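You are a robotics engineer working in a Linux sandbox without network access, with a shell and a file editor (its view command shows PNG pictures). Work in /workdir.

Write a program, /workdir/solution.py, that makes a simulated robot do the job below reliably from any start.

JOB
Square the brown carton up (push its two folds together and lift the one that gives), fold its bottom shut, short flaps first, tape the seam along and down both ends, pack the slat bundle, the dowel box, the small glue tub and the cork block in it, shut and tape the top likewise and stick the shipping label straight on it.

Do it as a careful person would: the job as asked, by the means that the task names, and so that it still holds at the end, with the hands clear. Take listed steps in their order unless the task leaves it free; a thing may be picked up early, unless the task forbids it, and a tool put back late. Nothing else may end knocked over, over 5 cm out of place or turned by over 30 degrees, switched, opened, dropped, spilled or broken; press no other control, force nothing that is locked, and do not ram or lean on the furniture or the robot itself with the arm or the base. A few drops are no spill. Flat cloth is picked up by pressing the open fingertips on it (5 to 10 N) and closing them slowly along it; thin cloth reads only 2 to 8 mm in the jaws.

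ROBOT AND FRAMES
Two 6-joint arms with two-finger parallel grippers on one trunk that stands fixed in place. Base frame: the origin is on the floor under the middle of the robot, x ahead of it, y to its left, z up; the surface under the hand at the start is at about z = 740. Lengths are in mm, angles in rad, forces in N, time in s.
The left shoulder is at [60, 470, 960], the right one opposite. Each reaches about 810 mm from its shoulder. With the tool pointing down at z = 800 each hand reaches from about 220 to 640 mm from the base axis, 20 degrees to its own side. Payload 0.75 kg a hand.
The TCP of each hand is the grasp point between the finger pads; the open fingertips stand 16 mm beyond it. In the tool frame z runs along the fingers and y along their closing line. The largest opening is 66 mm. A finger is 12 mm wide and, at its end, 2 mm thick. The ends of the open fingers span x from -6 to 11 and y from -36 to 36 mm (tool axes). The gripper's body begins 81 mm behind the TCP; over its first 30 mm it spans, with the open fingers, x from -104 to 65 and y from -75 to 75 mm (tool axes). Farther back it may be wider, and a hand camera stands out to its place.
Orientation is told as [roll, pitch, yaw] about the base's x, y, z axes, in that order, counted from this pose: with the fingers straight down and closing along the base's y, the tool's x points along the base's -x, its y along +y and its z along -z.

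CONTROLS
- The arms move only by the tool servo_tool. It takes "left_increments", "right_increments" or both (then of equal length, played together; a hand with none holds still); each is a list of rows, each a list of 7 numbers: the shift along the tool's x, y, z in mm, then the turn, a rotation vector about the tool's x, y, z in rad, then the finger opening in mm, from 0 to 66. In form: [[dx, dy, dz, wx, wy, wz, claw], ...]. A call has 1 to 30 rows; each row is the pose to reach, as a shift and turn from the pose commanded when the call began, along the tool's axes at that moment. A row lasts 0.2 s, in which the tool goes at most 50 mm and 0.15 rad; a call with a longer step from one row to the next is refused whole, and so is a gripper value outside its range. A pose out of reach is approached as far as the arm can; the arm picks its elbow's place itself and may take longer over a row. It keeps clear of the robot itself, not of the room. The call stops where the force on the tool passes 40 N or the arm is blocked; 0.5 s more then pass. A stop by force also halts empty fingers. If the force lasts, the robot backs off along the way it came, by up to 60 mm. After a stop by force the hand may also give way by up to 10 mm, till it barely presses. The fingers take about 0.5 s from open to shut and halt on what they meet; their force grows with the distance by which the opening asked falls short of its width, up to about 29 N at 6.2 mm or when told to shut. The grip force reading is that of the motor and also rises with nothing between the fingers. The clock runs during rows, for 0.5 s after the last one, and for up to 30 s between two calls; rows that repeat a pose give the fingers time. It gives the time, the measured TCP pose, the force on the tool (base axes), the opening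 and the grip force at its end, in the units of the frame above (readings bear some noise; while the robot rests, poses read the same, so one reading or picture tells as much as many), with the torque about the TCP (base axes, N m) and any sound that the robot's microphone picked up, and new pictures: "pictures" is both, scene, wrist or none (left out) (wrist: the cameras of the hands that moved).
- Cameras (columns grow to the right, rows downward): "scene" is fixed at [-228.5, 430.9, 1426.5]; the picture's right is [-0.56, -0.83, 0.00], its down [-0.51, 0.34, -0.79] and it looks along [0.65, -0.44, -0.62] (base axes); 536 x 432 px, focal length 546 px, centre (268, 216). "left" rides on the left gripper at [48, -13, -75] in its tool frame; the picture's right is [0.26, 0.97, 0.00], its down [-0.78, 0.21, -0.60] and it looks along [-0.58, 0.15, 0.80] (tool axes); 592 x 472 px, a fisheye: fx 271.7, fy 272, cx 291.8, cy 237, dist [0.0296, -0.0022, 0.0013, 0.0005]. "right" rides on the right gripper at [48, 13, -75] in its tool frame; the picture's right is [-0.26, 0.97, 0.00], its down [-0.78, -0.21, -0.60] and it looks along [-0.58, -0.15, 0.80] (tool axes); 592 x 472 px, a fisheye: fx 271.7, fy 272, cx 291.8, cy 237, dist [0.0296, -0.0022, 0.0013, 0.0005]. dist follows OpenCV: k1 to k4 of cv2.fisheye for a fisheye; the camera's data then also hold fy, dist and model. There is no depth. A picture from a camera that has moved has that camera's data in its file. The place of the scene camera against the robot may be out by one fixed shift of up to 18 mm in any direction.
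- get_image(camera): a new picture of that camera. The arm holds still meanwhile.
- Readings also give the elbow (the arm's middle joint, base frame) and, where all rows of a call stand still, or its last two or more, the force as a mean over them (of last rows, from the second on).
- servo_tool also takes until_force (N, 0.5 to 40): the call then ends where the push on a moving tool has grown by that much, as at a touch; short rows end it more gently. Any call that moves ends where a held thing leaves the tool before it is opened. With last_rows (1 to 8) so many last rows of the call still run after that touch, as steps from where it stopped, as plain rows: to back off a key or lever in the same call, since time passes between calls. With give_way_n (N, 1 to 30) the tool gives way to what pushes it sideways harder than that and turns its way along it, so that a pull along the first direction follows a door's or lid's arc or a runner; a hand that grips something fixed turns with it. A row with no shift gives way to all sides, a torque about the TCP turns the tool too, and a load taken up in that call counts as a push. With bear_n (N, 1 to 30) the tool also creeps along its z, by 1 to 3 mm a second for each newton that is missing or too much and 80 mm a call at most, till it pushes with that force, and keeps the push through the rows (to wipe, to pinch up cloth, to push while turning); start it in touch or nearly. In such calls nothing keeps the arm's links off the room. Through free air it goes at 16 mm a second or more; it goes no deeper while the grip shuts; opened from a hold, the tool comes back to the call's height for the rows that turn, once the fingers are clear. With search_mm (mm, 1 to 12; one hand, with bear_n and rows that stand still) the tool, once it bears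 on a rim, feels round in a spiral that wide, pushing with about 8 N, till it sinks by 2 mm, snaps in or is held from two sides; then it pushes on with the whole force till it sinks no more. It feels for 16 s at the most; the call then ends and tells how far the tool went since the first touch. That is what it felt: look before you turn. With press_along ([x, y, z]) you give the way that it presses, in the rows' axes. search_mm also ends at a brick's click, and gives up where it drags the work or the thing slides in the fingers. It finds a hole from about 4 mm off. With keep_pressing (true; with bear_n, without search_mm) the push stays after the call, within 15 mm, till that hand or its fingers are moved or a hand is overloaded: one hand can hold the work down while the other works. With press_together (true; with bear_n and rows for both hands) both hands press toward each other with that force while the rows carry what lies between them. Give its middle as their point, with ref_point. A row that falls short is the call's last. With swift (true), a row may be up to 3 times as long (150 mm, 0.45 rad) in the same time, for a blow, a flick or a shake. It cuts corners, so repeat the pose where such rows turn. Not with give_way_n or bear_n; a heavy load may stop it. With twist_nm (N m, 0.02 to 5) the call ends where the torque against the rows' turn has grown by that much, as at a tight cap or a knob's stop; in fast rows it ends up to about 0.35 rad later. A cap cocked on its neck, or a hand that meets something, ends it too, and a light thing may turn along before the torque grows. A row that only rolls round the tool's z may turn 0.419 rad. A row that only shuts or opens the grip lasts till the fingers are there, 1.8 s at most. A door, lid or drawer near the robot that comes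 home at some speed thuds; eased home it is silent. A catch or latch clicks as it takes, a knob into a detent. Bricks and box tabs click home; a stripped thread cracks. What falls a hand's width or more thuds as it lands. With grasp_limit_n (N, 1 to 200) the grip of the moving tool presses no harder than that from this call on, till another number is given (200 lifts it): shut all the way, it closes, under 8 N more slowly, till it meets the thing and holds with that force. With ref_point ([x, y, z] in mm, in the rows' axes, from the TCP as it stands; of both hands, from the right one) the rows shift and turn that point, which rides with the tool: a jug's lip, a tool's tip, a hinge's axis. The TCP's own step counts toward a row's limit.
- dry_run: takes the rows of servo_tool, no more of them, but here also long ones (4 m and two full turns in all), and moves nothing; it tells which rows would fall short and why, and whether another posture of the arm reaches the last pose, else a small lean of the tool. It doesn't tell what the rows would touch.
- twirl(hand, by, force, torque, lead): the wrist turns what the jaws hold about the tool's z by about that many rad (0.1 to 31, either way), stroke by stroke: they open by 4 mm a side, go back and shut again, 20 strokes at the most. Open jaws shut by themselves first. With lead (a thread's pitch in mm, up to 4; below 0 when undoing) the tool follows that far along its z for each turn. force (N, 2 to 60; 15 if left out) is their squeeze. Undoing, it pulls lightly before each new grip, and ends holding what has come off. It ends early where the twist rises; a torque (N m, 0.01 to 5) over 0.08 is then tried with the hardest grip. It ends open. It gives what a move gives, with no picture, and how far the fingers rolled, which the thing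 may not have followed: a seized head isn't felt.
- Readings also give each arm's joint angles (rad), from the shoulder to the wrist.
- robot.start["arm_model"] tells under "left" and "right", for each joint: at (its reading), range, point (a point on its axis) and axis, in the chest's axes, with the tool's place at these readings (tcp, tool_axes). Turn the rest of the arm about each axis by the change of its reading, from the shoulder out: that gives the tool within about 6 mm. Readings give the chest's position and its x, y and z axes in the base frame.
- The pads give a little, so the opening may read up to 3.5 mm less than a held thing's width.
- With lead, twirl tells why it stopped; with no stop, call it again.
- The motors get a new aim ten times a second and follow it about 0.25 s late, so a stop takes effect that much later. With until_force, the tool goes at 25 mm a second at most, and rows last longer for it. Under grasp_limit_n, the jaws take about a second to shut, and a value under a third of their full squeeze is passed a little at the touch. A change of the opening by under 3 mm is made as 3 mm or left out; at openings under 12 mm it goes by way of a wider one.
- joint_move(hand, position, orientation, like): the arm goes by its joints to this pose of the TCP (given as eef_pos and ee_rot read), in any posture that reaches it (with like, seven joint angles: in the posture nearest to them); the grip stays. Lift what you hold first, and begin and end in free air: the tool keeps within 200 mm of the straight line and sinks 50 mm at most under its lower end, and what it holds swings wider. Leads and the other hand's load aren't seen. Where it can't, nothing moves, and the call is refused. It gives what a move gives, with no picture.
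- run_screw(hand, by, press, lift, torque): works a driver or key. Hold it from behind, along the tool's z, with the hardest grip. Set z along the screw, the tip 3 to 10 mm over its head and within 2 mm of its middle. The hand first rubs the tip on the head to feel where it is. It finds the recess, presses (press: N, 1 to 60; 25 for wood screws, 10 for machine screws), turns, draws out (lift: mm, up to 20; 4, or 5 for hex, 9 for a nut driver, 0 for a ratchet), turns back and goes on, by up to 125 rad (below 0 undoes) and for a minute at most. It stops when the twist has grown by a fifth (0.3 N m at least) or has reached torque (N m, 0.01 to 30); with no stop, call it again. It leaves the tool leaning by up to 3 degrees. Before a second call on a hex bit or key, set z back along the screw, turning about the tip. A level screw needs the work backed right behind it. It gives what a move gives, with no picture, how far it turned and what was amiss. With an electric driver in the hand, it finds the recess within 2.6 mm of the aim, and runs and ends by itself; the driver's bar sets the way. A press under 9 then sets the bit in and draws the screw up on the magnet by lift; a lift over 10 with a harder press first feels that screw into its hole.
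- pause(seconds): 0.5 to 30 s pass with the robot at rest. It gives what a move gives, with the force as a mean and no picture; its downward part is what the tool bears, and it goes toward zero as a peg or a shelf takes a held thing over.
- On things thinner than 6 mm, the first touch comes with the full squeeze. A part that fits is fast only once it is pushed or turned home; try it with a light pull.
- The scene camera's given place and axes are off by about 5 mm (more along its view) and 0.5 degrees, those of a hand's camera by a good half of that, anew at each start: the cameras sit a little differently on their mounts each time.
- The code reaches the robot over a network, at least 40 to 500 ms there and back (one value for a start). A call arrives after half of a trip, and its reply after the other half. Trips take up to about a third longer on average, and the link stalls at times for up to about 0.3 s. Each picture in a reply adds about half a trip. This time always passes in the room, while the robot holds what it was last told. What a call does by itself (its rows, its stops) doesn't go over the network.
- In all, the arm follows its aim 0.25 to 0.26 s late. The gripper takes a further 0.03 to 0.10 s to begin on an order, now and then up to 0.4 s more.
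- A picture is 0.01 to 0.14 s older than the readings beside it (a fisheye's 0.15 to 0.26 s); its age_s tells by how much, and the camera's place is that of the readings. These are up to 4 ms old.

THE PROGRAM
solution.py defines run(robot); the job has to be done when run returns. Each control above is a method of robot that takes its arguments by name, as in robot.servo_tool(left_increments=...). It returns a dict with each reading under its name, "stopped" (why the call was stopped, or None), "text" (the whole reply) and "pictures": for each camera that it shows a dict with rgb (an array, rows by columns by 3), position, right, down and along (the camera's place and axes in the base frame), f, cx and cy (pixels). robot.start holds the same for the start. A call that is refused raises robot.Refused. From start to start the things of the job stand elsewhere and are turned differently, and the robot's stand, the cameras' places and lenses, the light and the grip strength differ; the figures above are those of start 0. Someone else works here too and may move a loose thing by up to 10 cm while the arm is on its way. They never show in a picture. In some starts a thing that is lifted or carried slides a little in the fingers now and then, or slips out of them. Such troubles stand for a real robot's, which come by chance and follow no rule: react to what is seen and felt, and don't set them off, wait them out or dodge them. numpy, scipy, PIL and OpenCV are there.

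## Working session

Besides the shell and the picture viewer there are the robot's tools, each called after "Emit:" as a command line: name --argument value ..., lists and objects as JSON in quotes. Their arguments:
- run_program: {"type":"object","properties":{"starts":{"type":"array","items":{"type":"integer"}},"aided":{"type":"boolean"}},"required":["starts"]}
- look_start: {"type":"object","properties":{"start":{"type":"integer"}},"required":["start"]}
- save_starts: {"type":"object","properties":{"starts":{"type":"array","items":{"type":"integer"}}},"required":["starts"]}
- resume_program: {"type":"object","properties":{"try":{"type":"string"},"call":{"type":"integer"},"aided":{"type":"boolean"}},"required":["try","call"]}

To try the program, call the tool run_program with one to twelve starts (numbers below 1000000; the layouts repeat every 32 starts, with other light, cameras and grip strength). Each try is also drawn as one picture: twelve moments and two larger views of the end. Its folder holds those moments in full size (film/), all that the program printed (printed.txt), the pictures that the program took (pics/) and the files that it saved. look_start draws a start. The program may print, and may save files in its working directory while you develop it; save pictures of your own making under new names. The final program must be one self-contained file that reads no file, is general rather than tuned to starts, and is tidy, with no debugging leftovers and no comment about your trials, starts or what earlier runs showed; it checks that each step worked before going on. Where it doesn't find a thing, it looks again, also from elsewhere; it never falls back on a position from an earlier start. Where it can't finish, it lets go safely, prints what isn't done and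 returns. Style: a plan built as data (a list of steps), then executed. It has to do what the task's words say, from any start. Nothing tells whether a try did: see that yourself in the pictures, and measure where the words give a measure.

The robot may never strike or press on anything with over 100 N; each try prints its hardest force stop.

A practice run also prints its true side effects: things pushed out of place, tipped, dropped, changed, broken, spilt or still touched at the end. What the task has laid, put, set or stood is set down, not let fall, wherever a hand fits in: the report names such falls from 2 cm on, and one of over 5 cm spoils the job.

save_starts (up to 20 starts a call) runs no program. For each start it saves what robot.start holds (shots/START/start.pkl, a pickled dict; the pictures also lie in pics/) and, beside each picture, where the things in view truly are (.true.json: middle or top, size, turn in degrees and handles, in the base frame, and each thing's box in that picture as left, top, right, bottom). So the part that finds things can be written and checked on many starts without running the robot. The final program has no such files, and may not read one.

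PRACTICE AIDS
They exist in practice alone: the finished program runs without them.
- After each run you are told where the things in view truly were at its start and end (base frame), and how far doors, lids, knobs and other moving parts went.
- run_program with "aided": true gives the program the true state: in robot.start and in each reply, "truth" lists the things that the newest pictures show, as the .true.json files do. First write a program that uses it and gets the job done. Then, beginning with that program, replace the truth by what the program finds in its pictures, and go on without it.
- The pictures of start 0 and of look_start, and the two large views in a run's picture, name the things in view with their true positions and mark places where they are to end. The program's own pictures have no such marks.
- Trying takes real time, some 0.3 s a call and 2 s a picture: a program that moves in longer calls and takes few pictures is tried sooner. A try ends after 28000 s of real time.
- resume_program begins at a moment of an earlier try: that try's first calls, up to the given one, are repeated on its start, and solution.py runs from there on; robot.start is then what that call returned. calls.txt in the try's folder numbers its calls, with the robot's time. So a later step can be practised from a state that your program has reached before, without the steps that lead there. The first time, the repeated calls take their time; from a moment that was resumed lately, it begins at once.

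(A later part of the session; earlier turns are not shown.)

```bash
cd /workdir && sed -n 1,470p src/i_steps.py
```

```text
# ---------------------------------------------------------------- steps

WORK_PLACE = planar(392, -65, -33)
PACK_PLACE = planar(388, 28, -26)
SURVEY = [(0.77, -0.03, 1.59, -0.14, 0.86, 0.88), (1.37, -0.2, 2.03, -1.02, 1.28, -1.73),
          (-0.17, 0.7, 0.85, 0.93, 1.87, -1.22), (-0.09, 0.35, 1.66, 1.17, 1.0, -1.04),
          (-0.44, -0.2, 2.4, 1.33, 1.08, -1.23), (-0.15, 0.55, 1.68, 1.53, 1.42, 1.19),
          (0.7, 0.15, 1.98, 1.29, -0.57, 2.6), (0.45, 0.1, 2.22, -1.01, -0.53, 2.23),
          (0.6, 0.45, 1.1, 0, 1.4, 0.6), (0.85, 0.3, 1.3, 0, 1.6, 0.85), (0, 0.45, 1.1, 0, 1.45, 0),
          (0, 0.1, 1.55, 0, 1.55, 0)]

# For each item: its place along the carton and toward its front, the height of what lies below, the grip's offset.
SLOTS = dict(slat=(-42, 0, 0, 36), dowel=(42, 26, 0, 10), tub=(-42, 36, 30, 0), cork=(42, 26, 34, 10))


def survey(job):
    """Looks around from many postures, which shows both how the arms truly stand and where the things are."""
    robot, views = job.robot, []
    for arm in robot.arms:
        robot.jump(arm, HOME)
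    for roll in (0, 0.6, -0.6):
        for posture in (*SURVEY, HOME):
            robot.swing({arm: [arm.limited(posture + roll * np.eye(6)[5], 0.25)] for arm in robot.arms}, hold=3)
            views += [job.look(arm) for arm in robot.arms]
        views.append(job.look())
        if calibrate(robot, views) > 150 and job.find_all(views):
            return
        views.clear()
    raise Failure("not all things are to be seen")


def reach(job, options, cartons=(), without=None, enough=20.0, least=-2.0):
    """Chooses a path for each arm and takes the hands to their first waypoints; gives the numbers of the paths."""
    robot = job.robot
    idle = [arm for arm in robot.arms if arm not in options]
    scenes = [job.scene(carton, without) for carton in cartons or [job.carton]]
    margin, picks = choose(options, scenes, *idle, enough=enough)
    print("  pick", round(margin, 1), *[f"{a.name[0]}{v[0]}" for a, v in (picks or {}).items()])  #dev
    if margin < float(os.environ.get('EX', -2)): explain(options, scenes, *idle)  #dev
    require(margin > least, "the hands cannot get there")
    for arm, (number, postures) in picks.items():
        opening = options[arm][number][0][1]
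        if opening < arm.opening:
            robot.go(arm, opening)
        travel(robot, arm, postures[0], job.scene())
        if opening > arm.opening:
            robot.go(arm, opening)
    robot.settle(*picks, within=3)
    return {arm: number for arm, (number, _) in picks.items()}


def enter(job, arm, paths, **how):
    """Takes one hand to the start of the best of these paths, and gives that path."""
    return paths[reach(job, {arm: paths}, **how)[arm]]


def approach(job, ways, **how):
    """Takes the hands to the carton, looks at it again and gives their paths for where it is now.

    For a carton, ways gives the paths that are open to each arm and the states that it goes through.
    """
    for _ in range(4):
        planned = job.carton
        numbers = reach(job, *ways(planned), **how)
        if near(job.observe().T, planned.T):
            options = ways(job.carton)[0]
            return {arm: options[arm][number] for arm, number in numbers.items()}
    raise Failure("the carton does not stay in its place")


def margin_of(job, options, cartons=(None,), without=None, enough=20.0):
    return choose(options, [job.scene(carton, without) for carton in cartons], enough=enough)[0]


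def near(A, B, distance=14, angle=5):
    return max(gap(A, B) / vec(distance, angle)) < 1


def park(job, *arms):
    for arm in arms or job.robot.arms:
        if abs(arm.q - HOME).max() > 0.1:
            travel(job.robot, arm, HOME, job.scene())


def part(paths, first, last=None):
    return {arm: path[first:last] for arm, path in paths.items()}


def withdraw(robot, arm, distance=60, way=None):
    """Ends a push and draws the hand back, or the given way, as far as the arm easily can."""
    way = -arm.aim[:3, 2] if way is None else way
    poses = (shift(d * way) @ arm.aim for d in np.linspace(distance, 8, 8))
    with contextlib.suppress(Refusal):
        robot.go(arm, 0 * Z, next((T for T in poses if continued(arm, arm.q, T) is not None), arm.aim), step=15, hold=1)


def watch(job, arm, target, distance=330, side=None):
    """Points the hand's camera at the target from this side, or else from the shoulder's, if the arm can."""
    paths = watch_paths(arm, target, distance, arm.shoulder - target if side is None else side)
    if arm not in job.held and choose({arm: paths}, [job.scene()], job.robot.other(arm))[0] > 10:
        enter(job, arm, paths)
        job.robot.go(arm, arm.aim)


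def sides_of(T):
    return [upright(T, T[2, 3]) @ turn(Z, angle) for angle in (0, 180)]


def room_for(job, name, T):
    return Solids([job.carton.hull(), *job.boxes(name)]).distance(balls_of(name, T))


def tip_back(job, arm, name):
    """Pushes an item that has fallen on its side over, toward where there is more room."""
    side = max(sides_of(job.things[name]), key=lambda T: room_for(job, name, T @ shift(45 * Y)))
    edge = side @ shift(0, -SIZES[name][2] / 2, SIZES[name][1] / 2)
    paths = poke_paths(edge, ((-25, 45, 0), (-25, -10, 0), (40, -10, 0), (25, 45, 0)))
    job.robot.go(arm, *enter(job, arm, paths, without=name, enough=10), step=8, hold=2)
    job.things[name] = upright(side @ shift(45 * Y), TABLE + LOOKS[name][0])


def lay_gun_ready(job):
    """Slides the gun to a spot nearby where the hand can take it, or rolls it back if it is overturned.

    In a light grip the gun pivots between the pads, and a firm one locks it.
    """
    robot, right, T = job.robot, job.robot.right, job.things["gun"]
    ways, grips = sliding_paths, [(200, 2, None)]
    if T[2, 2] < 0:
        ways, grips = upending_paths, [(8, 2, 5), (200, 5, -3), (8, -3, None)]

    def rating(spot):
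        margins = (margin_of(job, {right: paths}, without="gun") for paths in (gun_paths(spot), ways(T, spot)))
        return min(room_for(job, "gun", spot), 6, *margins) - gap(upright(T, T[2, 3]), spot) @ vec(0.02, 0.05)

    spot = max((shift(x, y, 0) @ planar(*T[:2, 3], yaw, T[2, 3])
                for x in (0, 35) for y in (0, 35, -35) for yaw in range(-45, 46, 15)), key=rating)
    print('  relay', I(T[:2, 3]), round(heading(T[:, 0])), I(spot[:2, 3]), round(heading(spot[:, 0])), round(max(rating(spot), -99)))  #dev
    job.homes.setdefault("gun", T)
    path = enter(job, right, ways(T, spot), without="gun", enough=10)
    if job.spot("gun", job.glance(right)) and near(job.things["gun"], T) and descend(job, right, "gun", path[:2]):
        for force, first, last in grips:
            robot.go(right, 0.0, hold=8, grasp_limit_n=force)
            robot.go(right, *path[first:last], step=10, hold=2)
        robot.go(right, 44.0, hold=3, grasp_limit_n=200)
        job.things["gun"] = spot
    withdraw(robot, right, 70, Z)


def locate(job, arm, name):
    """Where a thing lies now, flat on the table; unless it is seen in its place at once, the hand goes to look."""
    for n, aside in enumerate([*[0 * X] * 3, *(rot(Z, angle) @ (120 * X) for angle in (0, 120, 240))]):
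        last = job.things[name]
        if n:
            watch(job, arm, last[:3, 3] + aside)
        if job.spot(name, job.glance(arm), anywhere=n > 1) and (n or gap(job.things[name], last)[0] < 15):
            if job.things[name][2, 2] > 0.5:
                return job.things[name]
            if name == "gun":
                lay_gun_ready(job)
            else:
                tip_back(job, arm, name)
    raise Failure(f"the {name} is not seen lying on the table")


def off_edge(job, way):
    """The shift along this way that keeps the work clear of the table's edge."""
    return shift(np.clip(job.edge - 285, 0, 36) * way)


def at_work(job, height=HEIGHT / 2 + FLAP):
    return off_edge(job, X - 0.6 * Y) @ shift(0, 0, TABLE + height) @ WORK_PLACE


def at_packing(job):
    T = off_edge(job, (X + Y) / 2) @ shift(0, 0, TABLE + HEIGHT / 2 + 2) @ PACK_PLACE
    return Carton(T, 90, [0] * 4 + [90] * 4)


def work_room(job):
    """Balls that fill the room on the table in which the carton is going to stand."""
    balls = box_balls(vec(LENGTH + 14, WIDTH + 14, 40))
    return np.concatenate([placed(upright(T, TABLE + 20), balls) for T in (at_work(job), at_packing(job).T)])


def free_spot(job, name, taken, middle, yaws, rating):
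    """A pose for the thing on the table, away from all else and from the taken balls, that is rated well."""
    T, balls = job.things[name], balls_of(name, np.eye(4))
    solids, spots = Solids([job.carton.hull(), *job.boxes(name)]), []
    for x, y, _ in ground_grid(middle, (160, 240), 25).reshape(-1, 3):
        if x > max(335, job.edge + 40) and cv2.pointPolygonTest(job.ground, (x, y), True) > 25:
            for spot in (planar(x, y, yaw, T[2, 3]) for yaw in yaws):
                room = min(solids.distance(placed(spot, balls)), Solids(boxes_of(name, spot)).distance(taken), 45)
                spots.append((room - norm(vec(x, y) - middle) / 12, room, spot))
    rated = ((min(room - 15, rating(spot)), spot) for _, room, spot in sorted(spots, key=lambda s: -s[0])[:50])
    margin, spot = max(rated, key=lambda r: r[0], default=(-np.inf, None))
    print('  spot', name, round(margin, 1), spot is not None and (spot[:2, 3].round(), round(heading(spot[:, 0]))))  #dev
    require(margin > -12, f"there is no free spot for the {name}")
    return spot


def grasp_margin(job, name, T, lean, askew):
    return margin_of(job, {job.robot.left: grasp_paths(name, T, lean, askew)}, without=name, enough=8) - askew / 4


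def move_item(job, name, taken):
    """Puts an item where it is out of the way and can be taken the way it is packed."""
    arm = job.robot.left
    T = locate(job, arm, name)
    lean, askew = max(itertools.product(LEANS, (0, 13, 19, 26)), key=lambda style: grasp_margin(job, name, T, *style))
    print('  style', lean, askew)  #dev
    spot = free_spot(job, name, taken, (470, 380), range(0, 180, 45),
                     lambda T: min(grasp_margin(job, name, T, lean, 0), packing_margin(job, name, T, 0)))
    pick(job, arm, name, lambda T: grasp_paths(name, T, lean, askew), top_hold(name, lean))
    set_down(job, arm, grasp_paths(name, shift(0, 0, 2) @ spot, lean, 0))
    locate(job, arm, name)


def drag_in(job, name):
    """Drags an item by its top toward the left shoulder if it is too far away to be gripped; tells whether it tried."""
    arm, T = job.robot.left, job.things[name]
    if max(grasp_margin(job, name, T, lean, 13) for lean in LEANS) > -2:
        return False
    side = max(sides_of(T), key=lambda T: (arm.shoulder - T[:3, 3]) @ T[:3, 1])
    free = itertools.takewhile(lambda way: room_for(job, name, side @ shift(way * Y)) > 20, range(20, 101, 20))
    way = max(free, default=0)
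    stops = (0, 40, 0), (0, 8, 0), (0, 0, 0), (0, 0, 7), (way, 0, 7), (way, 0, 0), (way, 40, 0)
    paths = poke_paths(side @ shift(0, -12, SIZES[name][2] / 2), stops)
    print('  drag', name, way, round(margin_of(job, {arm: paths}, without=name), 1))  #dev
    if not way or margin_of(job, {arm: paths}, without=name) < 0:
        return False
    path = enter(job, arm, paths, without=name, enough=10)
    if job.spot(name, job.glance(arm)) and near(job.things[name], T):
        job.robot.go(arm, path[1], step=8, hold=2)
        job.robot.settle(arm)
        job.robot.go(arm, *path[2:], step=6, hold=2)
        job.things[name] = side @ shift(way * Y)
    return True


def bring_near(job, name):
    """Sees to it that an item lies where it can be taken the way it is packed."""
    for _ in range(3):
        if packing_margin(job, name, locate(job, job.robot.left, name), 13) > 2:
            break
        if not drag_in(job, name):
            move_item(job, name, work_room(job))


def packing_margin(job, name, T, askew):
    paths = grasp_paths(name, T, PACK_LEAN, askew, SLOTS[name][3])
    return margin_of(job, {job.robot.left: paths}, [at_packing(job)], name, enough=8)


def in_the_way(job, name, balls, margin):
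    return name in job.things and Solids(boxes_of(name, job.things[name])).distance(balls) < margin


def keep_room(job):
    """Looks whether an item has come to lie where the carton is going to stand, and moves it away."""
    views = job.glance(*job.robot.arms)
    for name in SIZES:
        if job.spot(name, views) and in_the_way(job, name, work_room(job), 2):
            move_item(job, name, work_room(job))


def make_room(job):
    """Moves what lies where the carton is going to stand, or where the hands must get at its folds."""
    right = job.robot.right
    if job.carton.corner > 7:
        return
    grounds = [swivelled(ground_of(job.carton), share) for share in (0, 0.5, 1)]
    hands = [hand_balls(*on_fold(T, 2, (0, 0), 10)[:2]) for T in grounds for on_fold in (on_low_fold, on_high_fold)]
    sweeps = [placed(T @ shift(0, -67, 10), box_balls(vec(241, 370, 24))) for T in grounds if not near(T, grounds[0])]
    taken = np.concatenate([work_room(job) + (0, 0, 0, 12), *hands, *sweeps])
    leaning = hand_balls(*on_low_fold(grounds[-1], 90, (0, 0), up=-10)[:2])

    def gun_margin(T):
        standing, drifted = (Carton(at_work(job) @ drift, 90) for drift in (np.eye(4), planar(8, -12, -5)))
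        return min(margin_of(job, {right: gun_paths(T)}, [carton], "gun", 10) + leeway
                   for carton, leeway in ((job.carton, 0), (standing, 0), (drifted, 3)))

    for name in SIZES:
        if in_the_way(job, name, taken, 8):
            move_item(job, name, np.r_[taken, leaning])
    if in_the_way(job, "gun", taken, 8) or gun_margin(job.things["gun"]) < 5:
        before_label = placed(job.things["feeder"], np.array([(0, -130, 0, 40)]))
        spot = free_spot(job, "gun", np.r_[taken, before_label], (540, -350), range(-45, 46, 15), gun_margin)
        take_gun(job)
        set_down(job, right, gun_paths(spot))
        require(near(locate(job, right, "gun"), spot, 25, 15), "the gun is not where it was meant to lie")
    park(job)


def squeeze(job, force):
    inward = ground_of(job.carton)[:3, 1]
    job.robot.move(dict(zip(job.robot.arms, ([-force * inward - 7 * Z], [force * inward]))), hold=4)


def clamp(job, paths, height):
    """Pushes the folds together, the right fingertip at this height over the table; tells whether they are held."""
    robot, inward = job.robot, ground_of(job.carton)[:3, 1]
    (left, low), (right, high) = ((arm, paths[arm][1][0]) for arm in robot.arms)
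    robot.move({left: [shift(0, 0, 14) @ low], right: [shift(0, 0, 5) @ high]}, step=12, hold=2)
    robot.settle(left, right)
    robot.move({left: [(low, -7 * Z)], right: [(shift(0, 0, -10) @ high, -4 * Z)]}, step=4, hold=4)
    print('  touch', round(left.now[2, 3] - low[2, 3], 1), round(right.now[2, 3] - high[2, 3] + 9.2, 1))  #dev
    require(left.now[2, 3] < low[2, 3] + 5 and right.now[2, 3] < high[2, 3] - 2, "a hand does not reach the table")
    level = right.now[2, 3] + height
    start = shift(0, 0, level - high[2, 3]) @ high
    robot.go(right, (start, 0 * Z), shift(16 * inward) @ start, step=5, hold=2)
    for _ in range(3):
        if abs(level - right.now[2, 3]) > 0.4:
            robot.go(right, shift((level - right.now[2, 3]) * Z + inward) @ right.aim, hold=1)
    squeeze(job, 9)
    print('  contact', round(right.now[2, 3] - level, 1), round((right.now - high - left.now + low)[:3, 3] @ inward, 1))  #dev
    return abs(right.now[2, 3] - level - 0.5) < 2.2 and (right.now - high - left.now + low)[:3, 3] @ inward < 27


def swivel(job):
    """Moves the flat carton between both hands if it cannot be pushed open where it lies."""
    robot = job.robot

    def ways(carton):
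        grounds = [swivelled(ground_of(carton), share) for share in (0, 0, 0.33, 0.67, 1, 1)]
        return dict(zip(robot.arms, swivel_paths(grounds[1:-1]))), [lying(ground, 2) for ground in grounds]

    for _ in range(3):
        if job.carton.corner > 7 or near(swivelled(ground_of(job.carton)), ground_of(job.carton)):
            return
        paths = approach(job, ways)
        ground = ground_of(job.carton) @ shift(8 * Y)
        turns = [swivelled(ground, share) @ inv(ground) for share in np.linspace(0, clamp(job, paths, 6), 5)]
        robot.move({arm: [(T @ arm.aim, T[:3, :3] @ arm.push) for T in turns] for arm in robot.arms}, step=8, hold=3)
        robot.move({arm: [0 * Z, *(turns[-1] @ T for T, _, _ in paths[arm][1::-1])] for arm in robot.arms}, step=10)
        job.observe(lying(turns[-1] @ ground, 2), lying(ground, 2))


def break_open(job, paths):
    """Pushes the folds together and lifts the right one, which gives only if it is pushed between its two boards."""
    robot, right, ground = job.robot, job.robot.right, ground_of(job.carton) @ shift(8 * Y)
    if clamp(job, paths, 8):
        robot.go(right, shift(0, 0, 24) @ right.aim, step=4, hold=1)
        for force in (18, 23):
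            squeeze(job, force - 3)
            squeeze(job, force)
            if job.observe(lying(ground, 12), lying(ground @ turn(X, -4, LENGTH / 2 * Y), 2), corner=3).corner > 7:
                return True
        squeeze(job, 9)
        robot.go(right, shift(0, 0, -22) @ right.aim, step=4)
    robot.move({arm: [0 * Z, paths[arm][1], paths[arm][0]] for arm in robot.arms}, step=10)
    return False


def square_up(job):
    """Opens the lying carton well past square, since its creases spring back. Meanwhile it slides to the right."""
    robot = job.robot
    left, right = robot.arms
    if job.carton.corner > 75:
        return
    flat = job.carton.corner < 7
    angles = [a for a in (20, 32, 45, 55, 63, 73, 83, 92, 105, 117, 129, 140) if a > job.carton.corner + 5]

    def ways(carton, slide):
        ground = ground_of(carton)
        stages = [(ground, 2 if flat else carton.corner)]
        stages += [(ground @ shift(0, 8 - np.interp(a, (max(angles[0], 63), 92), (0, slide)), 0), a) for a in angles]
        cartons = [lying(*stage) for stage in (stages[0], *stages)]
        cartons += [lying(stages[-1][0], angle) for angle in (120, 104, 104, 95, 88, 84)]
        return dict(zip(robot.arms, squaring_paths(stages))), cartons

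    slide = max((130, 170, 90, 210, 50, 0),
                key=lambda slide: margin_of(job, *ways(job.carton, slide)) - abs(slide - 130 * flat) / 20)
    print('  slide', slide)  #dev
    for _ in range(5):
        paths = approach(job, lambda carton: ways(carton, slide))
        end = ground_of(ways(job.carton, slide)[1][-1])
        if not flat:
            robot.move(part(paths, 0, 2), step=10, hold=2)
            robot.settle(left, right)
        if not flat or break_open(job, paths):
            break
        job.observe(lying(ground_of(job.carton), 2))
    else:
        raise Failure("the fold does not give")
    job.mishaps = [*(lying(end, corner) for corner in (84, 2, 20, 40, 62)), lying(ground_of(job.carton), 2)]
    last = len(paths[left]) - 3
    robot.move(part(paths, 2, last), step=7, hold=2)
    robot.move({left: [0 * Z], right: [-16 * Z + 2 * end[:3, 1]]}, hold=2)
    rel(job, '95', left, right)  #dev
    robot.go(left, *paths[left][last:], step=15)
    robot.go(right, *paths[right][last:-6], step=8, hold=6)
    robot.go(right, *paths[right][-6:], step=7, hold=2)
    require(job.observe(*job.mishaps, corner=7).corner > 75, "the carton springs back")


def stand_up(job):
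    """Stands the lying carton on its top flaps at the work place."""
    if job.carton.T[2, 2] < 0.5:
        stages = ((0.15, 70), (0.4, 100), (0.7, 90), (1, 45), (1, 2))
        carry(job, [shift(0, 0, height) @ blend(job.carton.T, at_work(job), t) for t, height in stages], bend=14)


def carry(job, poses, bend=0):
    """Pinches a long flap with the hand that is better placed and takes the carton through these poses."""
    robot = job.robot

    def ways(carton, arm):
        cartons = [carton.changed(T=T) for T in (carton.T, carton.T, *poses, poses[-1])]
        return {arm: pinch_paths(cartons[1:-1], bend)}, cartons

    arm = max(robot.arms, key=lambda arm: margin_of(job, *ways(job.carton, arm)))
    park(job, robot.other(arm))
    path = approach(job, lambda carton: ways(carton, arm))[arm]
    job.mishaps = [job.carton, job.carton.changed(T=poses[-1])]
    robot.go(arm, path[0], path[1][0], step=15, hold=2)
    robot.go(arm, 0.0, hold=4)
    arm.load = (0.05, 0 * Z)
    robot.go(arm, *path[2:-2], step=14, hold=2)
    grip = inv(job.observe(job.carton.changed(T=poses[-2]), spread=ALOFT).T) @ arm.aim
    robot.go(arm, poses[-2] @ grip, step=10)
    robot.go(arm, poses[-1] @ grip, step=8, hold=2)
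    arm.load = (0.0, 0 * Z)
    robot.go(arm, path[-1][1], hold=3)
    withdraw(robot, arm, 70)
    job.observe(job.carton.changed(T=poses[-1]))
    job.mishaps = []


def clasp(job, course, senses=(0,)):
    """Squeezes the carton between both hands and takes it along course(pose, sense); tells whether they got there.

    A sense other than 0 is one in which the carton may roll over on its way.
    """
    robot = job.robot

    def ways(carton, sense):
        poses = [carton.T, *course(carton.T, sense)]
        cartons = [carton.changed(T=T) for T in (poses[0], *poses, poses[-1])]
        styles = itertools.product(((0.08, 0.04), (0.12, 0), (0.09, 0.1)), (90, 105, 120, 75, -90))
        slants = list(itertools.product((0.7, 0.4), (0, 0.3, -0.3, 0.6, -0.6)))
        options = {arm: [squeeze_path(cartons, arm.side, 0.0, slant) for slant in slants] for arm in robot.arms}
        if sense:
            options[robot.right] = [squeeze_path(cartons, -1, 32.0, slant, -sense * roll) for slant, roll in styles]
        return options, cartons

    margin, sense = max((margin_of(job, *ways(job.carton, sense)), sense) for sense in senses)
    print('  clasp', round(margin, 1))  #dev
    if margin < 0:
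        return False
    paths = approach(job, lambda carton: ways(carton, sense), enough=12)
    end = ways(job.carton, sense)[1][-1]
    job.mishaps = [end if end.T[2, 2] > 0 else end.turned_over().turned_round(), job.carton]
    robot.move({arm: [path[0], path[1][0], *np.linspace(0 * Z, path[1][2], 8)] for arm, path in paths.items()},
               step=6, hold=2)
    robot.move(part(paths, 2, -1), step=10, hold=2)
    robot.move({arm: [*np.linspace(arm.push, 0 * Z, 8), path[-1]] for arm, path in paths.items()}, step=8, hold=1)
    for arm in robot.arms:
        withdraw(robot, arm, way=unit(0.7 * Z - arm.aim[:3, 2]))
    job.observe(*job.mishaps)
    job.mishaps = []
    return True


def slide_by_walls(job, goal):
    clasp(job, lambda T, _: [shift(0, 0, 4) @ blend(T, goal, t) for t in (0, 0.5, 1)] + [goal])
```

```bash
cd /workdir && sed -n 470,920p src/i_steps.py; cat src/j_main.py
```

```text
def slide_to_work(job):
    """Moves the standing carton to the work place: by a flap, or by its walls if the flaps lean over it."""
    goal = at_work(job, job.carton.T[2, 3] - TABLE)
    if near(job.carton.T, goal):
        return
    if job.carton.trapped:
        slide_by_walls(job, goal)
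    else:
        carry(job, [blend(job.carton.T, goal, t) for t in (0.5, 1)])
        require(near(job.carton.T, goal, 25, 8), "the carton is not at the work place")


def spread_long_flaps(job):
    """Bends both long flaps outward, against each other, if one leans so far in that it bars an upright short flap."""
    robot = job.robot
    for last in (-20, -28, -36):
        if job.carton.flaps[[0, 2]].max() < 3 or job.carton.flaps[[1, 3]].min() > 20:
            return

        def ways(carton):
            angles = [np.linspace(carton.flaps[i], last, 5) for i in (0, 2)]
            states = [carton.folded(carton.flaps[1], *both, carton.flaps[3]) for both in zip(*angles)]
            states = states[:1] * 2 + states
            options = {arm: spread_paths(carton, i, own) for arm, i, own in zip(robot.arms, (0, 2), angles)}
            return options, states + states[::-1]

        paths = approach(job, ways)
        robot.move(part(paths, 0, 7), step=7)
        robot.call("pause", seconds=10)
        robot.move(part(paths, 7), step=7)
        job.observe(job.carton.folded(job.carton.flaps[1], 0, 0, job.carton.flaps[3]), flaps=(6, 0, 6, 0))


def fold_short_flaps(job):
    """Creases both short flaps; the right hand stays on the far one."""
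    robot, angles = job.robot, np.linspace(0, 93, 9)
    left, right = robot.arms
    if job.carton.trapped:
        return
    job.bare[:] = True

    def ways(carton):
        carton = carton.changed(corner=90)
        return ({left: short_flap_paths(carton, 3, angles), right: short_flap_paths(carton, 1, angles)},
                [carton.folded(angle) for angle in (0, 0, *angles)])

    paths = approach(job, ways)
    robot.move(paths, step=7)
    robot.call("pause", seconds=15)
    robot.go(left, *paths[left][-2:-5:-1], (paths[left][-5][0], 0 * Z), backed(paths[left][-5], 40), step=10, hold=1)
    carton = job.carton.changed(corner=np.clip(job.carton.corner, 87, 93))
    flaps = job.observe(carton.folded(94, *carton.flaps[[0, 2]], 55), flaps=(3, 25, 3, 25)).flaps
    require(flaps[1] > 75 and flaps[3] > 30, "the short flaps are not folded")


def lever(job, i):
    """Tips a long flap over the short ones with the left hand; gives a function that takes the hand away again."""
    robot, left = job.robot, job.robot.left

    def ways(carton):
        angles = [0] * 7 + [35] * 4 + [20] * 2 + [8] * 4
        return {left: lever_paths(carton, i)}, [carton.folded(90, *(angle, -5)[::1 - i]) for angle in angles]

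    path, hinge = approach(job, ways)[left], job.carton.hinge(i)
    robot.go(left, *path[:-6], step=6, hold=2)

    def leave():
        moved = job.carton.hinge(i) @ inv(hinge)
        robot.go(left, *((moved @ T, *rest) for T, *rest in path[-6:]), step=7)

    return leave


def tuck_front_flap(job):
    """Bends the front flap a little over the far short flap, if the carton's skew lets that rise into its way."""
    if job.carton.corner > 89 and job.carton.flaps[2] < 12 and not job.carton.trapped:
        leave = lever(job, 2)
        job.robot.call("pause", seconds=15)
        job.observe(job.carton.folded(96, job.carton.flaps[0], 38))
        leave()
        job.observe(job.carton.folded(96, job.carton.flaps[0], 13, 68), flaps=(3, 3, 8, 10))


def fold_front_flap(job):
    """Folds the front flap and holds it down; meanwhile the tipped back flap keeps the short flaps from rising."""
    robot = job.robot
    left, right = robot.arms
    if job.carton.shut:
        return
    leave = None if job.carton.trapped else lever(job, 0)
    if leave:
        withdraw(robot, right, 40)
        outcomes = (job.carton.folded(far, back, job.carton.flaps[2], 92) for far, back in ((88, 33), (55, 5)))
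        require(job.observe(*outcomes, flaps=(4, 3, 3, 0)).flaps[0] > 18, "the back flap does not tip over")
    angles = np.linspace(job.carton.flaps[2], 90, 10)

    def ways(carton):
        return {right: front_flap_paths(carton, angles)}, [carton.folded(90, 35, a) for a in (*angles[[0, 0]], *angles)]

    path = approach(job, ways)[right]
    robot.move({right: path, left: [left.push - bool(leave) * push * (1, 1, 0) for _, _, push in path]}, step=7)
    robot.go(right, -22 * Z)
    outcomes = (job.carton.folded(90, job.carton.flaps[0], angle) for angle in (90, angles[0]))
    require(job.observe(*outcomes, flaps=(3, 0, 3, 0)).flaps[2] > 75, "the front flap does not go down")
    if leave:
        leave()
        job.carton = job.carton.folded(90, 13, 90)


def fold_back_flap(job):
    """Folds the back flap; then the left hand holds both long flaps down."""
    robot, angles = job.robot, np.linspace(max(job.carton.flaps[0] - 13, 0), 90, 10)
    left, right = robot.arms
    if job.carton.shut:
        look_at_tape(job)
        return

    def ways(carton):
        return ({left: back_flap_paths(carton.folded(90, angles[0]), angles)},
                [carton.folded(90, a, 90) for a in (*angles[[0, 0]], *angles, 90, 90)])

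    paths = approach(job, ways)
    paths[right] = [right.push - push * (1, 1, 0) for _, _, push in paths[left]]
    robot.move(paths, step=7, hold=2)
    withdraw(robot, right)
    outcomes = (job.carton.folded(90, *angles) for angles in ((90, 90), (90, 50), (50, 90), (50, 50), (13, 50)))
    require(job.observe(*outcomes, flaps=(3, 0, 3, 0)).shut, "the long flaps do not stay down")


def descend(job, arm, name, path):
    """Goes down a path to a thing; tells whether that has stayed in its place and nothing was in the way."""
    T = job.things[name]
    for waypoint in path[1:]:
        job.robot.go(arm, waypoint, step=12, hold=2)
        if arm.now[2, 3] > arm.aim[2, 3] + 12:
            return False
        job.robot.settle(arm)
        if waypoint is not path[-1] and job.spot(name, job.glance(arm)) and gap(job.things[name], T)[0] > 12:
            return False
    return True


def pick(job, arm, name, ways, hold):
    """Takes a thing up; ways gives the paths down to it, and hold is the tool's pose in the thing's axes."""
    robot = job.robot
    for _ in range(7):
        if arm in job.held:
            return
        T = locate(job, arm, name)
        if name == "gun" and margin_of(job, {arm: ways(T)}, without=name) < -4:
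            lay_gun_ready(job)
            T = locate(job, arm, name)
        path = enter(job, arm, ways(T), without=name, enough=10, least=-5)
        if not job.spot(name, job.glance(arm)) or not near(job.things[name], T):
            continue
        path = [(job.things[name] @ inv(T) @ tool, opening) for tool, opening in path]
        if descend(job, arm, name, path):
            job.homes.setdefault(name, job.things[name])
            robot.go(arm, 0.0, hold=6, grasp_limit_n=SQUEEZES[name])
            print('  grip', name, arm.width, arm.squeeze, (arm.now - arm.aim)[:3, 3].round(1))  #dev
            job.take(arm, name, inv(hold), path)
            with contextlib.suppress(Slip):
                if abs(arm.width - GRIP_WIDTHS[name]) < 7:
                    robot.go(arm, path[1][0], path[0][0], step=10, hold=1)
                    continue
            job.let_go(arm, path[0][1])
        robot.go(arm, path[0])
    raise Failure(f"the {name} does not stay in the hand")


def set_down(job, arm, paths, opening=None):
    """Lowers what the hand holds along one of these paths, lets go of it and returns the way it came."""
    robot = job.robot
    path = enter(job, arm, [[(T, 0.0) for T, _ in path] for path in paths], enough=10, least=-8)
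    slid = path[-1][0][:3, :3] @ (job.first_grips[arm] @ inv(job.see_grip(arm)))[:3, 3]
    poses = [shift(slid) @ T for T, _ in path]
    try:
        robot.go(arm, *poses[:-1], step=15, hold=2)
        robot.settle(arm)
        robot.go(arm, poses[-1], step=6, hold=2)
    except Slip:
        poses = [T for T in poses if T[2, 3] > arm.now[2, 3]] + [arm.now]
    print('  down', I(slid), '|', I((arm.now - arm.aim)[:3, 3]))  #dev
    job.let_go(arm, opening or paths[0][0][1])
    robot.go(arm, *poses[-2::-1], step=15, hold=1, grasp_limit_n=200)


def put_back(job):
    """Sets what the hands hold down where they took it."""
    for arm, (name, _) in list(job.held.items()):
        set_down(job, arm, [job.ways_back[arm]])
        if name in job.things:
            locate(job, arm, name)


def take_gun(job):
    pick(job, job.robot.right, "gun", gun_paths, GUN_HOLD)


def pin(job):
    """The left hand pins the shut carton to the table, out of the gun's way."""
    left = job.robot.left
    job.robot.go(left, *approach(job, lambda carton: ({left: pin_paths(carton)}, ()))[left], step=8, hold=1)


def roller_path(job, *places):
    """The waypoints for these places of the roller; they undo as much of the gun's droop as the arm's reach allows."""
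    right = job.robot.right
    for undone in (0.85, 0.6, 0.3, 0.0):
        path = [roller_at(job.carton, job.held[right][1], undone, *place) for place in places]
        if all(any(ease(right, q) > 3 for q in right.postures(T)) for T, _, _ in path):
            break
    return path


def guide_roller(job, *places):
    """Takes the gun's roller through these places; gives what is heard meanwhile."""
    robot, right = job.robot, job.robot.right
    robot.heard = ""
    robot.go(right, *roller_path(job, *places), step=5, hold=3)
    if not right.push.any():
        robot.settle(right, within=3)
    'DRY' in globals() or print('  s', I(places[-1]), '|', I((right.now - right.aim)[:3, 3] @ job.carton.T[:3, :3]), right.width, robot.heard.replace('heard: ', ' '))  #dev
    return robot.heard


def lay_tape(job, start, end, push, places):
    """Presses tape on from one place of the roller to another, harder each time until it is heard to unroll."""
    start, end, push = vec(*start), vec(*end), vec(*push)
    off, heard = np.r_[-12 * unit(push), 0], ""
    for force in (push, 1.25 * push, 1.5 * push):
        guide_roller(job, start + off)
        job.observe()
        job.see_grip(job.robot.right)
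        guide_roller(job, start + off)
        heard += guide_roller(job, start, (*start, *force), (*end, *force))
        guide_roller(job, end, end + off)
        if heard.count("rip") >= job.bare[places].sum():
            break
    if heard.count("rip") - heard.count("snap") >= job.bare[places].sum():
        job.bare[places] = False
    return "rip" in heard


def tape_seam(job):
    """Tapes up the far wall, along the seam and down the near wall, and tips the gun onto its blade."""
    robot, bare = job.robot, job.bare.copy()
    left, right = robot.arms
    if not bare.any():
        return
    take_gun(job)
    if not left.push.any():
        pin(job)
    enter(job, right, [roller_path(job, (145, -8, -9), (130, 72, 0), (35, 59, 10))])
    lay_tape(job, (126, -8, -9), (126, 40, -9), (-10, 0), np.s_[:2])
    guide_roller(job, (134, 72, 0))
    unrolled = lay_tape(job, (94, 59, 8), (28, 59, 10), (0, -14), np.s_[2:5])
    require(unrolled or not bare[2:5].all(), "the tape does not take on the flaps")
    withdraw(robot, left)
    pin(job)
    lay_tape(job, (28, 59, 10), (-106, 59, 12), (0, -14), np.s_[5:9])
    guide_roller(job, (-134, 68, 45))
    lay_tape(job, (-126, 42, 67), (-126, 0, 67), (8, 0), np.s_[9:])
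    guide_roller(job, (-126, 2, 67), (-126, 2, 67, 8))
    cut = any("snap" in guide_roller(job, (-126, 2, tilt, force)) for tilt, force in ((46, 8), (40, 10), (34, 13)))
    robot.go(right, *roller_path(job, (-150, 0, 40), (-145, 85, 36), (60, 120, 10)), step=12)
    withdraw(robot, left)
    require(cut or not bare.all(), "the tape is not cut")


def look_at_tape(job):
    """Looks at the seam from both ends and notes where it is still bare; on the shaded walls hearing counts too."""
    job.bare[2:9] = True
    for aside in (0, 0.6, -0.6):
        for arm, x in zip(job.robot.arms, (-1, 1)):
            watch(job, arm, apply(job.carton.T, (x * LENGTH / 2, 0, 30)), 260, job.carton.T[:3, :3] @ (x, aside, 0))
        carton = job.observe()
        contrast = tape_contrast(job.views, carton)
        print('  tape', I(contrast))  #dev
        job.bare &= contrast < TAPE_TRACK[:, 2]
        if not job.bare.any():
            break


def check_tape(job):
    look_at_tape(job)
    require(not job.bare.any(), "the tape does not cover the whole seam")


def turn_over(job):
    """Lifts the carton between both hands, rolls it over and sets it on its bottom at the packing place."""
    air, goal = planar(420, 0, -24, TABLE + 220), shift(0, 0, 1) @ at_packing(job).T @ turn(Y, 180)

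    def course(T, sense):
        rolls = [air @ turn(Y, sense * angle, -30 * Z) for angle in range(0, 181, 30)]
        return [blend(shift(0, 0, 40) @ T, air, 0.2), *rolls, shift(0, 0, 50) @ goal, goal]

    if job.carton.flaps[4] < 45 and not clasp(job, course, (1, -1)):
        slide_by_walls(job, at_work(job) @ shift(0, 12, 0))
        clasp(job, course, (1, -1))
    require(job.carton.flaps[4] > 45, "the carton has not turned over")


def seen_inside(job, name):
    """Whether the item is seen in the carton, below its rim, at once or from another side."""
    (height, parts), carton = LOOKS[name], job.carton
    for arm in (None, *job.robot.arms):
        if arm:
            watch(job, arm, carton.T[:3, 3] + 60 * Z, 260)
        views, guesses = job.glance(*job.robot.arms), [job.things[name]]
        for below in (5, 37):
            guesses += search(views, (height + below, parts), carton.T, np.arange(-82.5, 91, 7.5), carton.boxes())
        fits = [fit_thing(views, name, T, STOWED, carton.boxes()) for T in guesses]
        print('  in', name, *[f'{share:.2f}' + '*' * (not carton.holds(T, 36)) for _, share, T in fits])  #dev
        if any(share > 0.42 and carton.holds(T, 36) for _, share, T in fits):
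            return True
    return False


def pack(job, name):
    left, offset = job.robot.left, SLOTS[name][3]
    park(job, job.robot.right)
    if left in job.held or not job.carton.holds(job.things[name], 120):
        if left not in job.held:
            bring_near(job, name)
        pick(job, left, name, lambda T: grasp_paths(name, T, PACK_LEAN, 13, offset), top_hold(name, PACK_LEAN, offset))
        path = approach(job, lambda carton: ({left: [stow_path(carton, name, *SLOTS[name])]}, ()), least=-8)[left]
        set_down(job, left, [path], min(left.width + 14, 66.0))
        peek(job, name)  #dev
    outside = not seen_inside(job, name) and job.spot(name, job.glance(*job.robot.arms), anywhere=True)
    require(not outside, f"the {name} is not in the carton")
    del job.things[name]


def label_places(carton):
    return [carton.T @ planar(0, -34, yaw, HEIGHT / 2 + 2) for yaw in (90, -90)]


def pinch_label(job, T, hold):
    """Lifts the label at this pose by its end; if the fingers also meet the feeder's bar, they go farther out."""
    robot, right = job.robot, job.robot.right
    robot.go(right, label_paths(T, [hold])[0][0], step=10, hold=2)
    robot.settle(right)
    for out in (0, 7, 14, 21):
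        path = label_paths(T @ shift(0, -out, 0), [hold])[0]
        robot.go(right, path[1], step=10, hold=2)
        robot.settle(right)
        robot.go(right, 0.0, hold=5)
        print('  pinch', out, right.width)  #dev
        if right.width < 2:
            job.take(right, "label", inv(hold), path[:0:-1])
            robot.go(right, path[2], step=6, hold=2)
            return
        robot.go(right, path[1], hold=3)
    robot.go(right, path[0], step=10)


def take_label(job):
    """Takes the label off its feeder, whose place is best known from the first look around."""
    right, T = job.robot.right, job.things["feeder"]
    holds = [hold for hold in label_holds()
             if any(margin_of(job, {right: label_paths(place, [hold])}) > 6 for place in label_places(job.carton))]
    for deeper in (0, 5, 5, 10, 10, 0):
        if right in job.held:
            park(job, right)
            dark, seen = colour_misses(job.glance(right), boxes_of("label", T), ["white"], ())
            print('  feeder', dark, seen)  #dev
            if dark[0] >= 0.5 * seen[0]:
                return
            job.let_go(right, 26.0)
        T = T if near(locate(job, right, "feeder"), T) else job.things["feeder"]
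        hold = holds[reach(job, {right: label_paths(T, holds)}, without="feeder", enough=10)[right]]
        if not job.spot("feeder", job.glance(right)) or near(job.things["feeder"], T):
            job.things["feeder"] = T
            pinch_label(job, T @ shift(0, deeper, 0), hold)
    raise Failure("the label does not come off the feeder")


def see_label(job, T):
    """The pose of the label, if it is seen lying level near T."""
    views = job.glance(*job.robot.arms, balls=arm_balls)
    guesses = [T, *search(views, (T[2, 3] - TABLE, LOOKS["label"][1]), T, np.arange(-84, 91, 6), job.boxes())]
    _, share, seen = best(fit_thing(views, "label", guess, STOWED) for guess in guesses if gap(guess, T)[0] < 110)
    print('  label', round(share, 2), I((inv(T) @ seen)[:3, 3]), I(np.degrees(rotvec(inv(T) @ seen))))  #dev
    return upright(seen, T[2, 3]) if share > 0.42 else None


def tack_label(job):
    """Lines the label up just above its place and lays it on; the left hand tacks it down before the right lets go."""
    robot = job.robot
    left, right = robot.arms

    def ways(carton):
        return {right: [[(T, 0.0) for T, _ in path[::-1]] for place in label_places(carton)
                        for path in label_paths(shift(0, 0, 6) @ place, [inv(job.held[right][1])])]}, ()

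    watch(job, left, job.carton.T[:3, 3], 380)
    for last in (False, False, True):
        _, (down, _), (out, _) = approach(job, ways)[right]
        robot.go(right, shift(0, 0, 25) @ down, step=10, hold=2)
        robot.settle(right)
        meant = right.aim @ job.held[right][1]
        seen = see_label(job, meant)
        if last or seen is None or near(seen, meant, 22, 12):
            break
        job.hold(right, "label", inv(right.aim) @ seen)
    robot.go(right, down, step=5, hold=2)
    right.cargo = right.cargo[:0]
    tacks = [press_paths(shift(0, 0, -31) @ meant, [spot]) for spot in ((0, 25), (16, 38), (-16, 38))]
    tack = enter(job, left, sum(tacks, []))
    robot.go(left, *tack[:4], step=6, hold=2)
    job.let_go(right, (shift(0, 0, 6) @ down, 12.0))
    robot.go(right, shift(0, 0, 7) @ out, step=6)
    withdraw(robot, right, 40)
    robot.go(left, *tack[4:], step=6)


def press_label(job):
    robot, spots = job.robot, list(itertools.product((-18, 18), range(-44, 45, 22)))
    left, right = robot.arms
    watch(job, right, job.carton.T[:3, 3], 430)
    robot.move(approach(job, lambda carton: ({left: press_paths(label_places(carton)[1], spots)}, ())), step=8)
    withdraw(robot, left)
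    peek(job, 'label')  #dev
    place = label_places(job.observe())[1]
    seen = see_label(job, place)
    require(seen is not None and near(seen, place, 25, 8), "the label is not straight on the carton")


def return_gun(job):
    """Puts the gun where it lay at first, having pushed the carton away from there."""
    robot, right, home = job.robot, job.robot.right, job.homes["gun"]
    put_back(job)
    if near(locate(job, right, "gun"), home, 25, 20):
        return
    goal = at_work(job, job.carton.T[2, 3] - TABLE) @ shift(0, 140, 0)

    def ways(carton):
        cartons = [carton.changed(T=blend(carton.T, goal, t)) for t in (0, 0, 0, 1)]
        return {right: shove_paths(cartons)}, cartons

    needed = np.r_[balls_of("gun", home), hand_balls(home @ GUN_HOLD, 44)]
    if Solids([job.carton.hull()]).distance(needed) < 25 and not near(job.carton.T, goal, 50, 90):
        robot.move(approach(job, ways), step=10)
        withdraw(robot, right)
        job.observe(job.carton.changed(T=goal))
    take_gun(job)
    set_down(job, right, gun_paths(home))
    require(near(locate(job, right, "gun"), home, 25, 20), "the gun is not in its place")


# ---------------------------------------------------------------- plan

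SHUTTING = [put_back, slide_to_work, spread_long_flaps, fold_short_flaps, tuck_front_flap, fold_front_flap,
            fold_back_flap, tape_seam, put_back, check_tape]
PLAN = [
    ("find the things", [survey]),
    ("square the carton up", [put_back, make_room, swivel, square_up, keep_room, stand_up]),
    ("shut and tape the bottom", SHUTTING),
    ("turn the carton over", [keep_room, park, turn_over, park]),
    ("pack the slat bundle", [partial(pack, name="slat")]),
    ("pack the dowel box", [partial(pack, name="dowel")]),
    ("pack the glue tub", [partial(pack, name="tub")]),
    ("pack the cork block", [partial(pack, name="cork")]),
    ("shut and tape the top", SHUTTING),
    ("stick the label on", [park, take_label, tack_label]),
    ("press the label on", [press_label]),
    ("tidy up", [park, return_gun, park]),
]
TRIES = 4


def let_go_of_all(job):
    """Takes the hands off the work; what they still hold stays in them."""
    robot = job.robot
    for arm in robot.arms:
        if arm in job.held and arm.width < GRIP_WIDTHS.get(job.held[arm][0], 0) - 10:
            name = job.let_go(arm, 66.0)
            job.things[name] = upright(job.things[name], TABLE + LOOKS[name][0])
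    robot.move({arm: [0 * Z] for arm in robot.arms})
    for arm in robot.arms:
        if arm not in job.held:
            if arm.load[0] or arm.opening:
                arm.load = (0.0, 0 * Z)
                robot.go(arm, max(arm.opening, 32.0), hold=2)
            withdraw(robot, arm, 50)
        withdraw(robot, arm, 80, Z)


def start_afresh(job):
    """After a mishap, takes the hands away and finds out how the carton and the other things are now."""
    let_go_of_all(job)
    if job.carton:
        park(job)
        for arm in job.robot.arms:
            watch(job, arm, job.carton.T[:3, 3], 380)
        sprung = [job.carton.folded(*angles) for angles in ((0,), (60,), (87, 14, 16), (85, 12, 52), (88, 52, 52))]
        job.observe(*job.mishaps or [job.carton, *sprung], corner=8, outline=0.5)
        views = job.glance(*job.robot.arms)
        for name in set(job.things) - {"leaflet"}:
            job.spot(name, views)


def succeeds(job, title, steps):
    try:
        for step in steps:
            step(job)
    except (Failure, ValueError, cv2.error) as failure:
        print(f"Trying to {title}: {failure}.")
        return False
    return True


def run(robot):
    job = Job(robot)
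    for n, (title, steps) in enumerate(PLAN):
        if not any(succeeds(job, title, [start_afresh] * (attempt > 0) + steps) for attempt in range(TRIES)):
            succeeds(job, "let go", [let_go_of_all, put_back])
            print("Not done:", "; ".join(title for title, _ in PLAN[n:]))
            return
```

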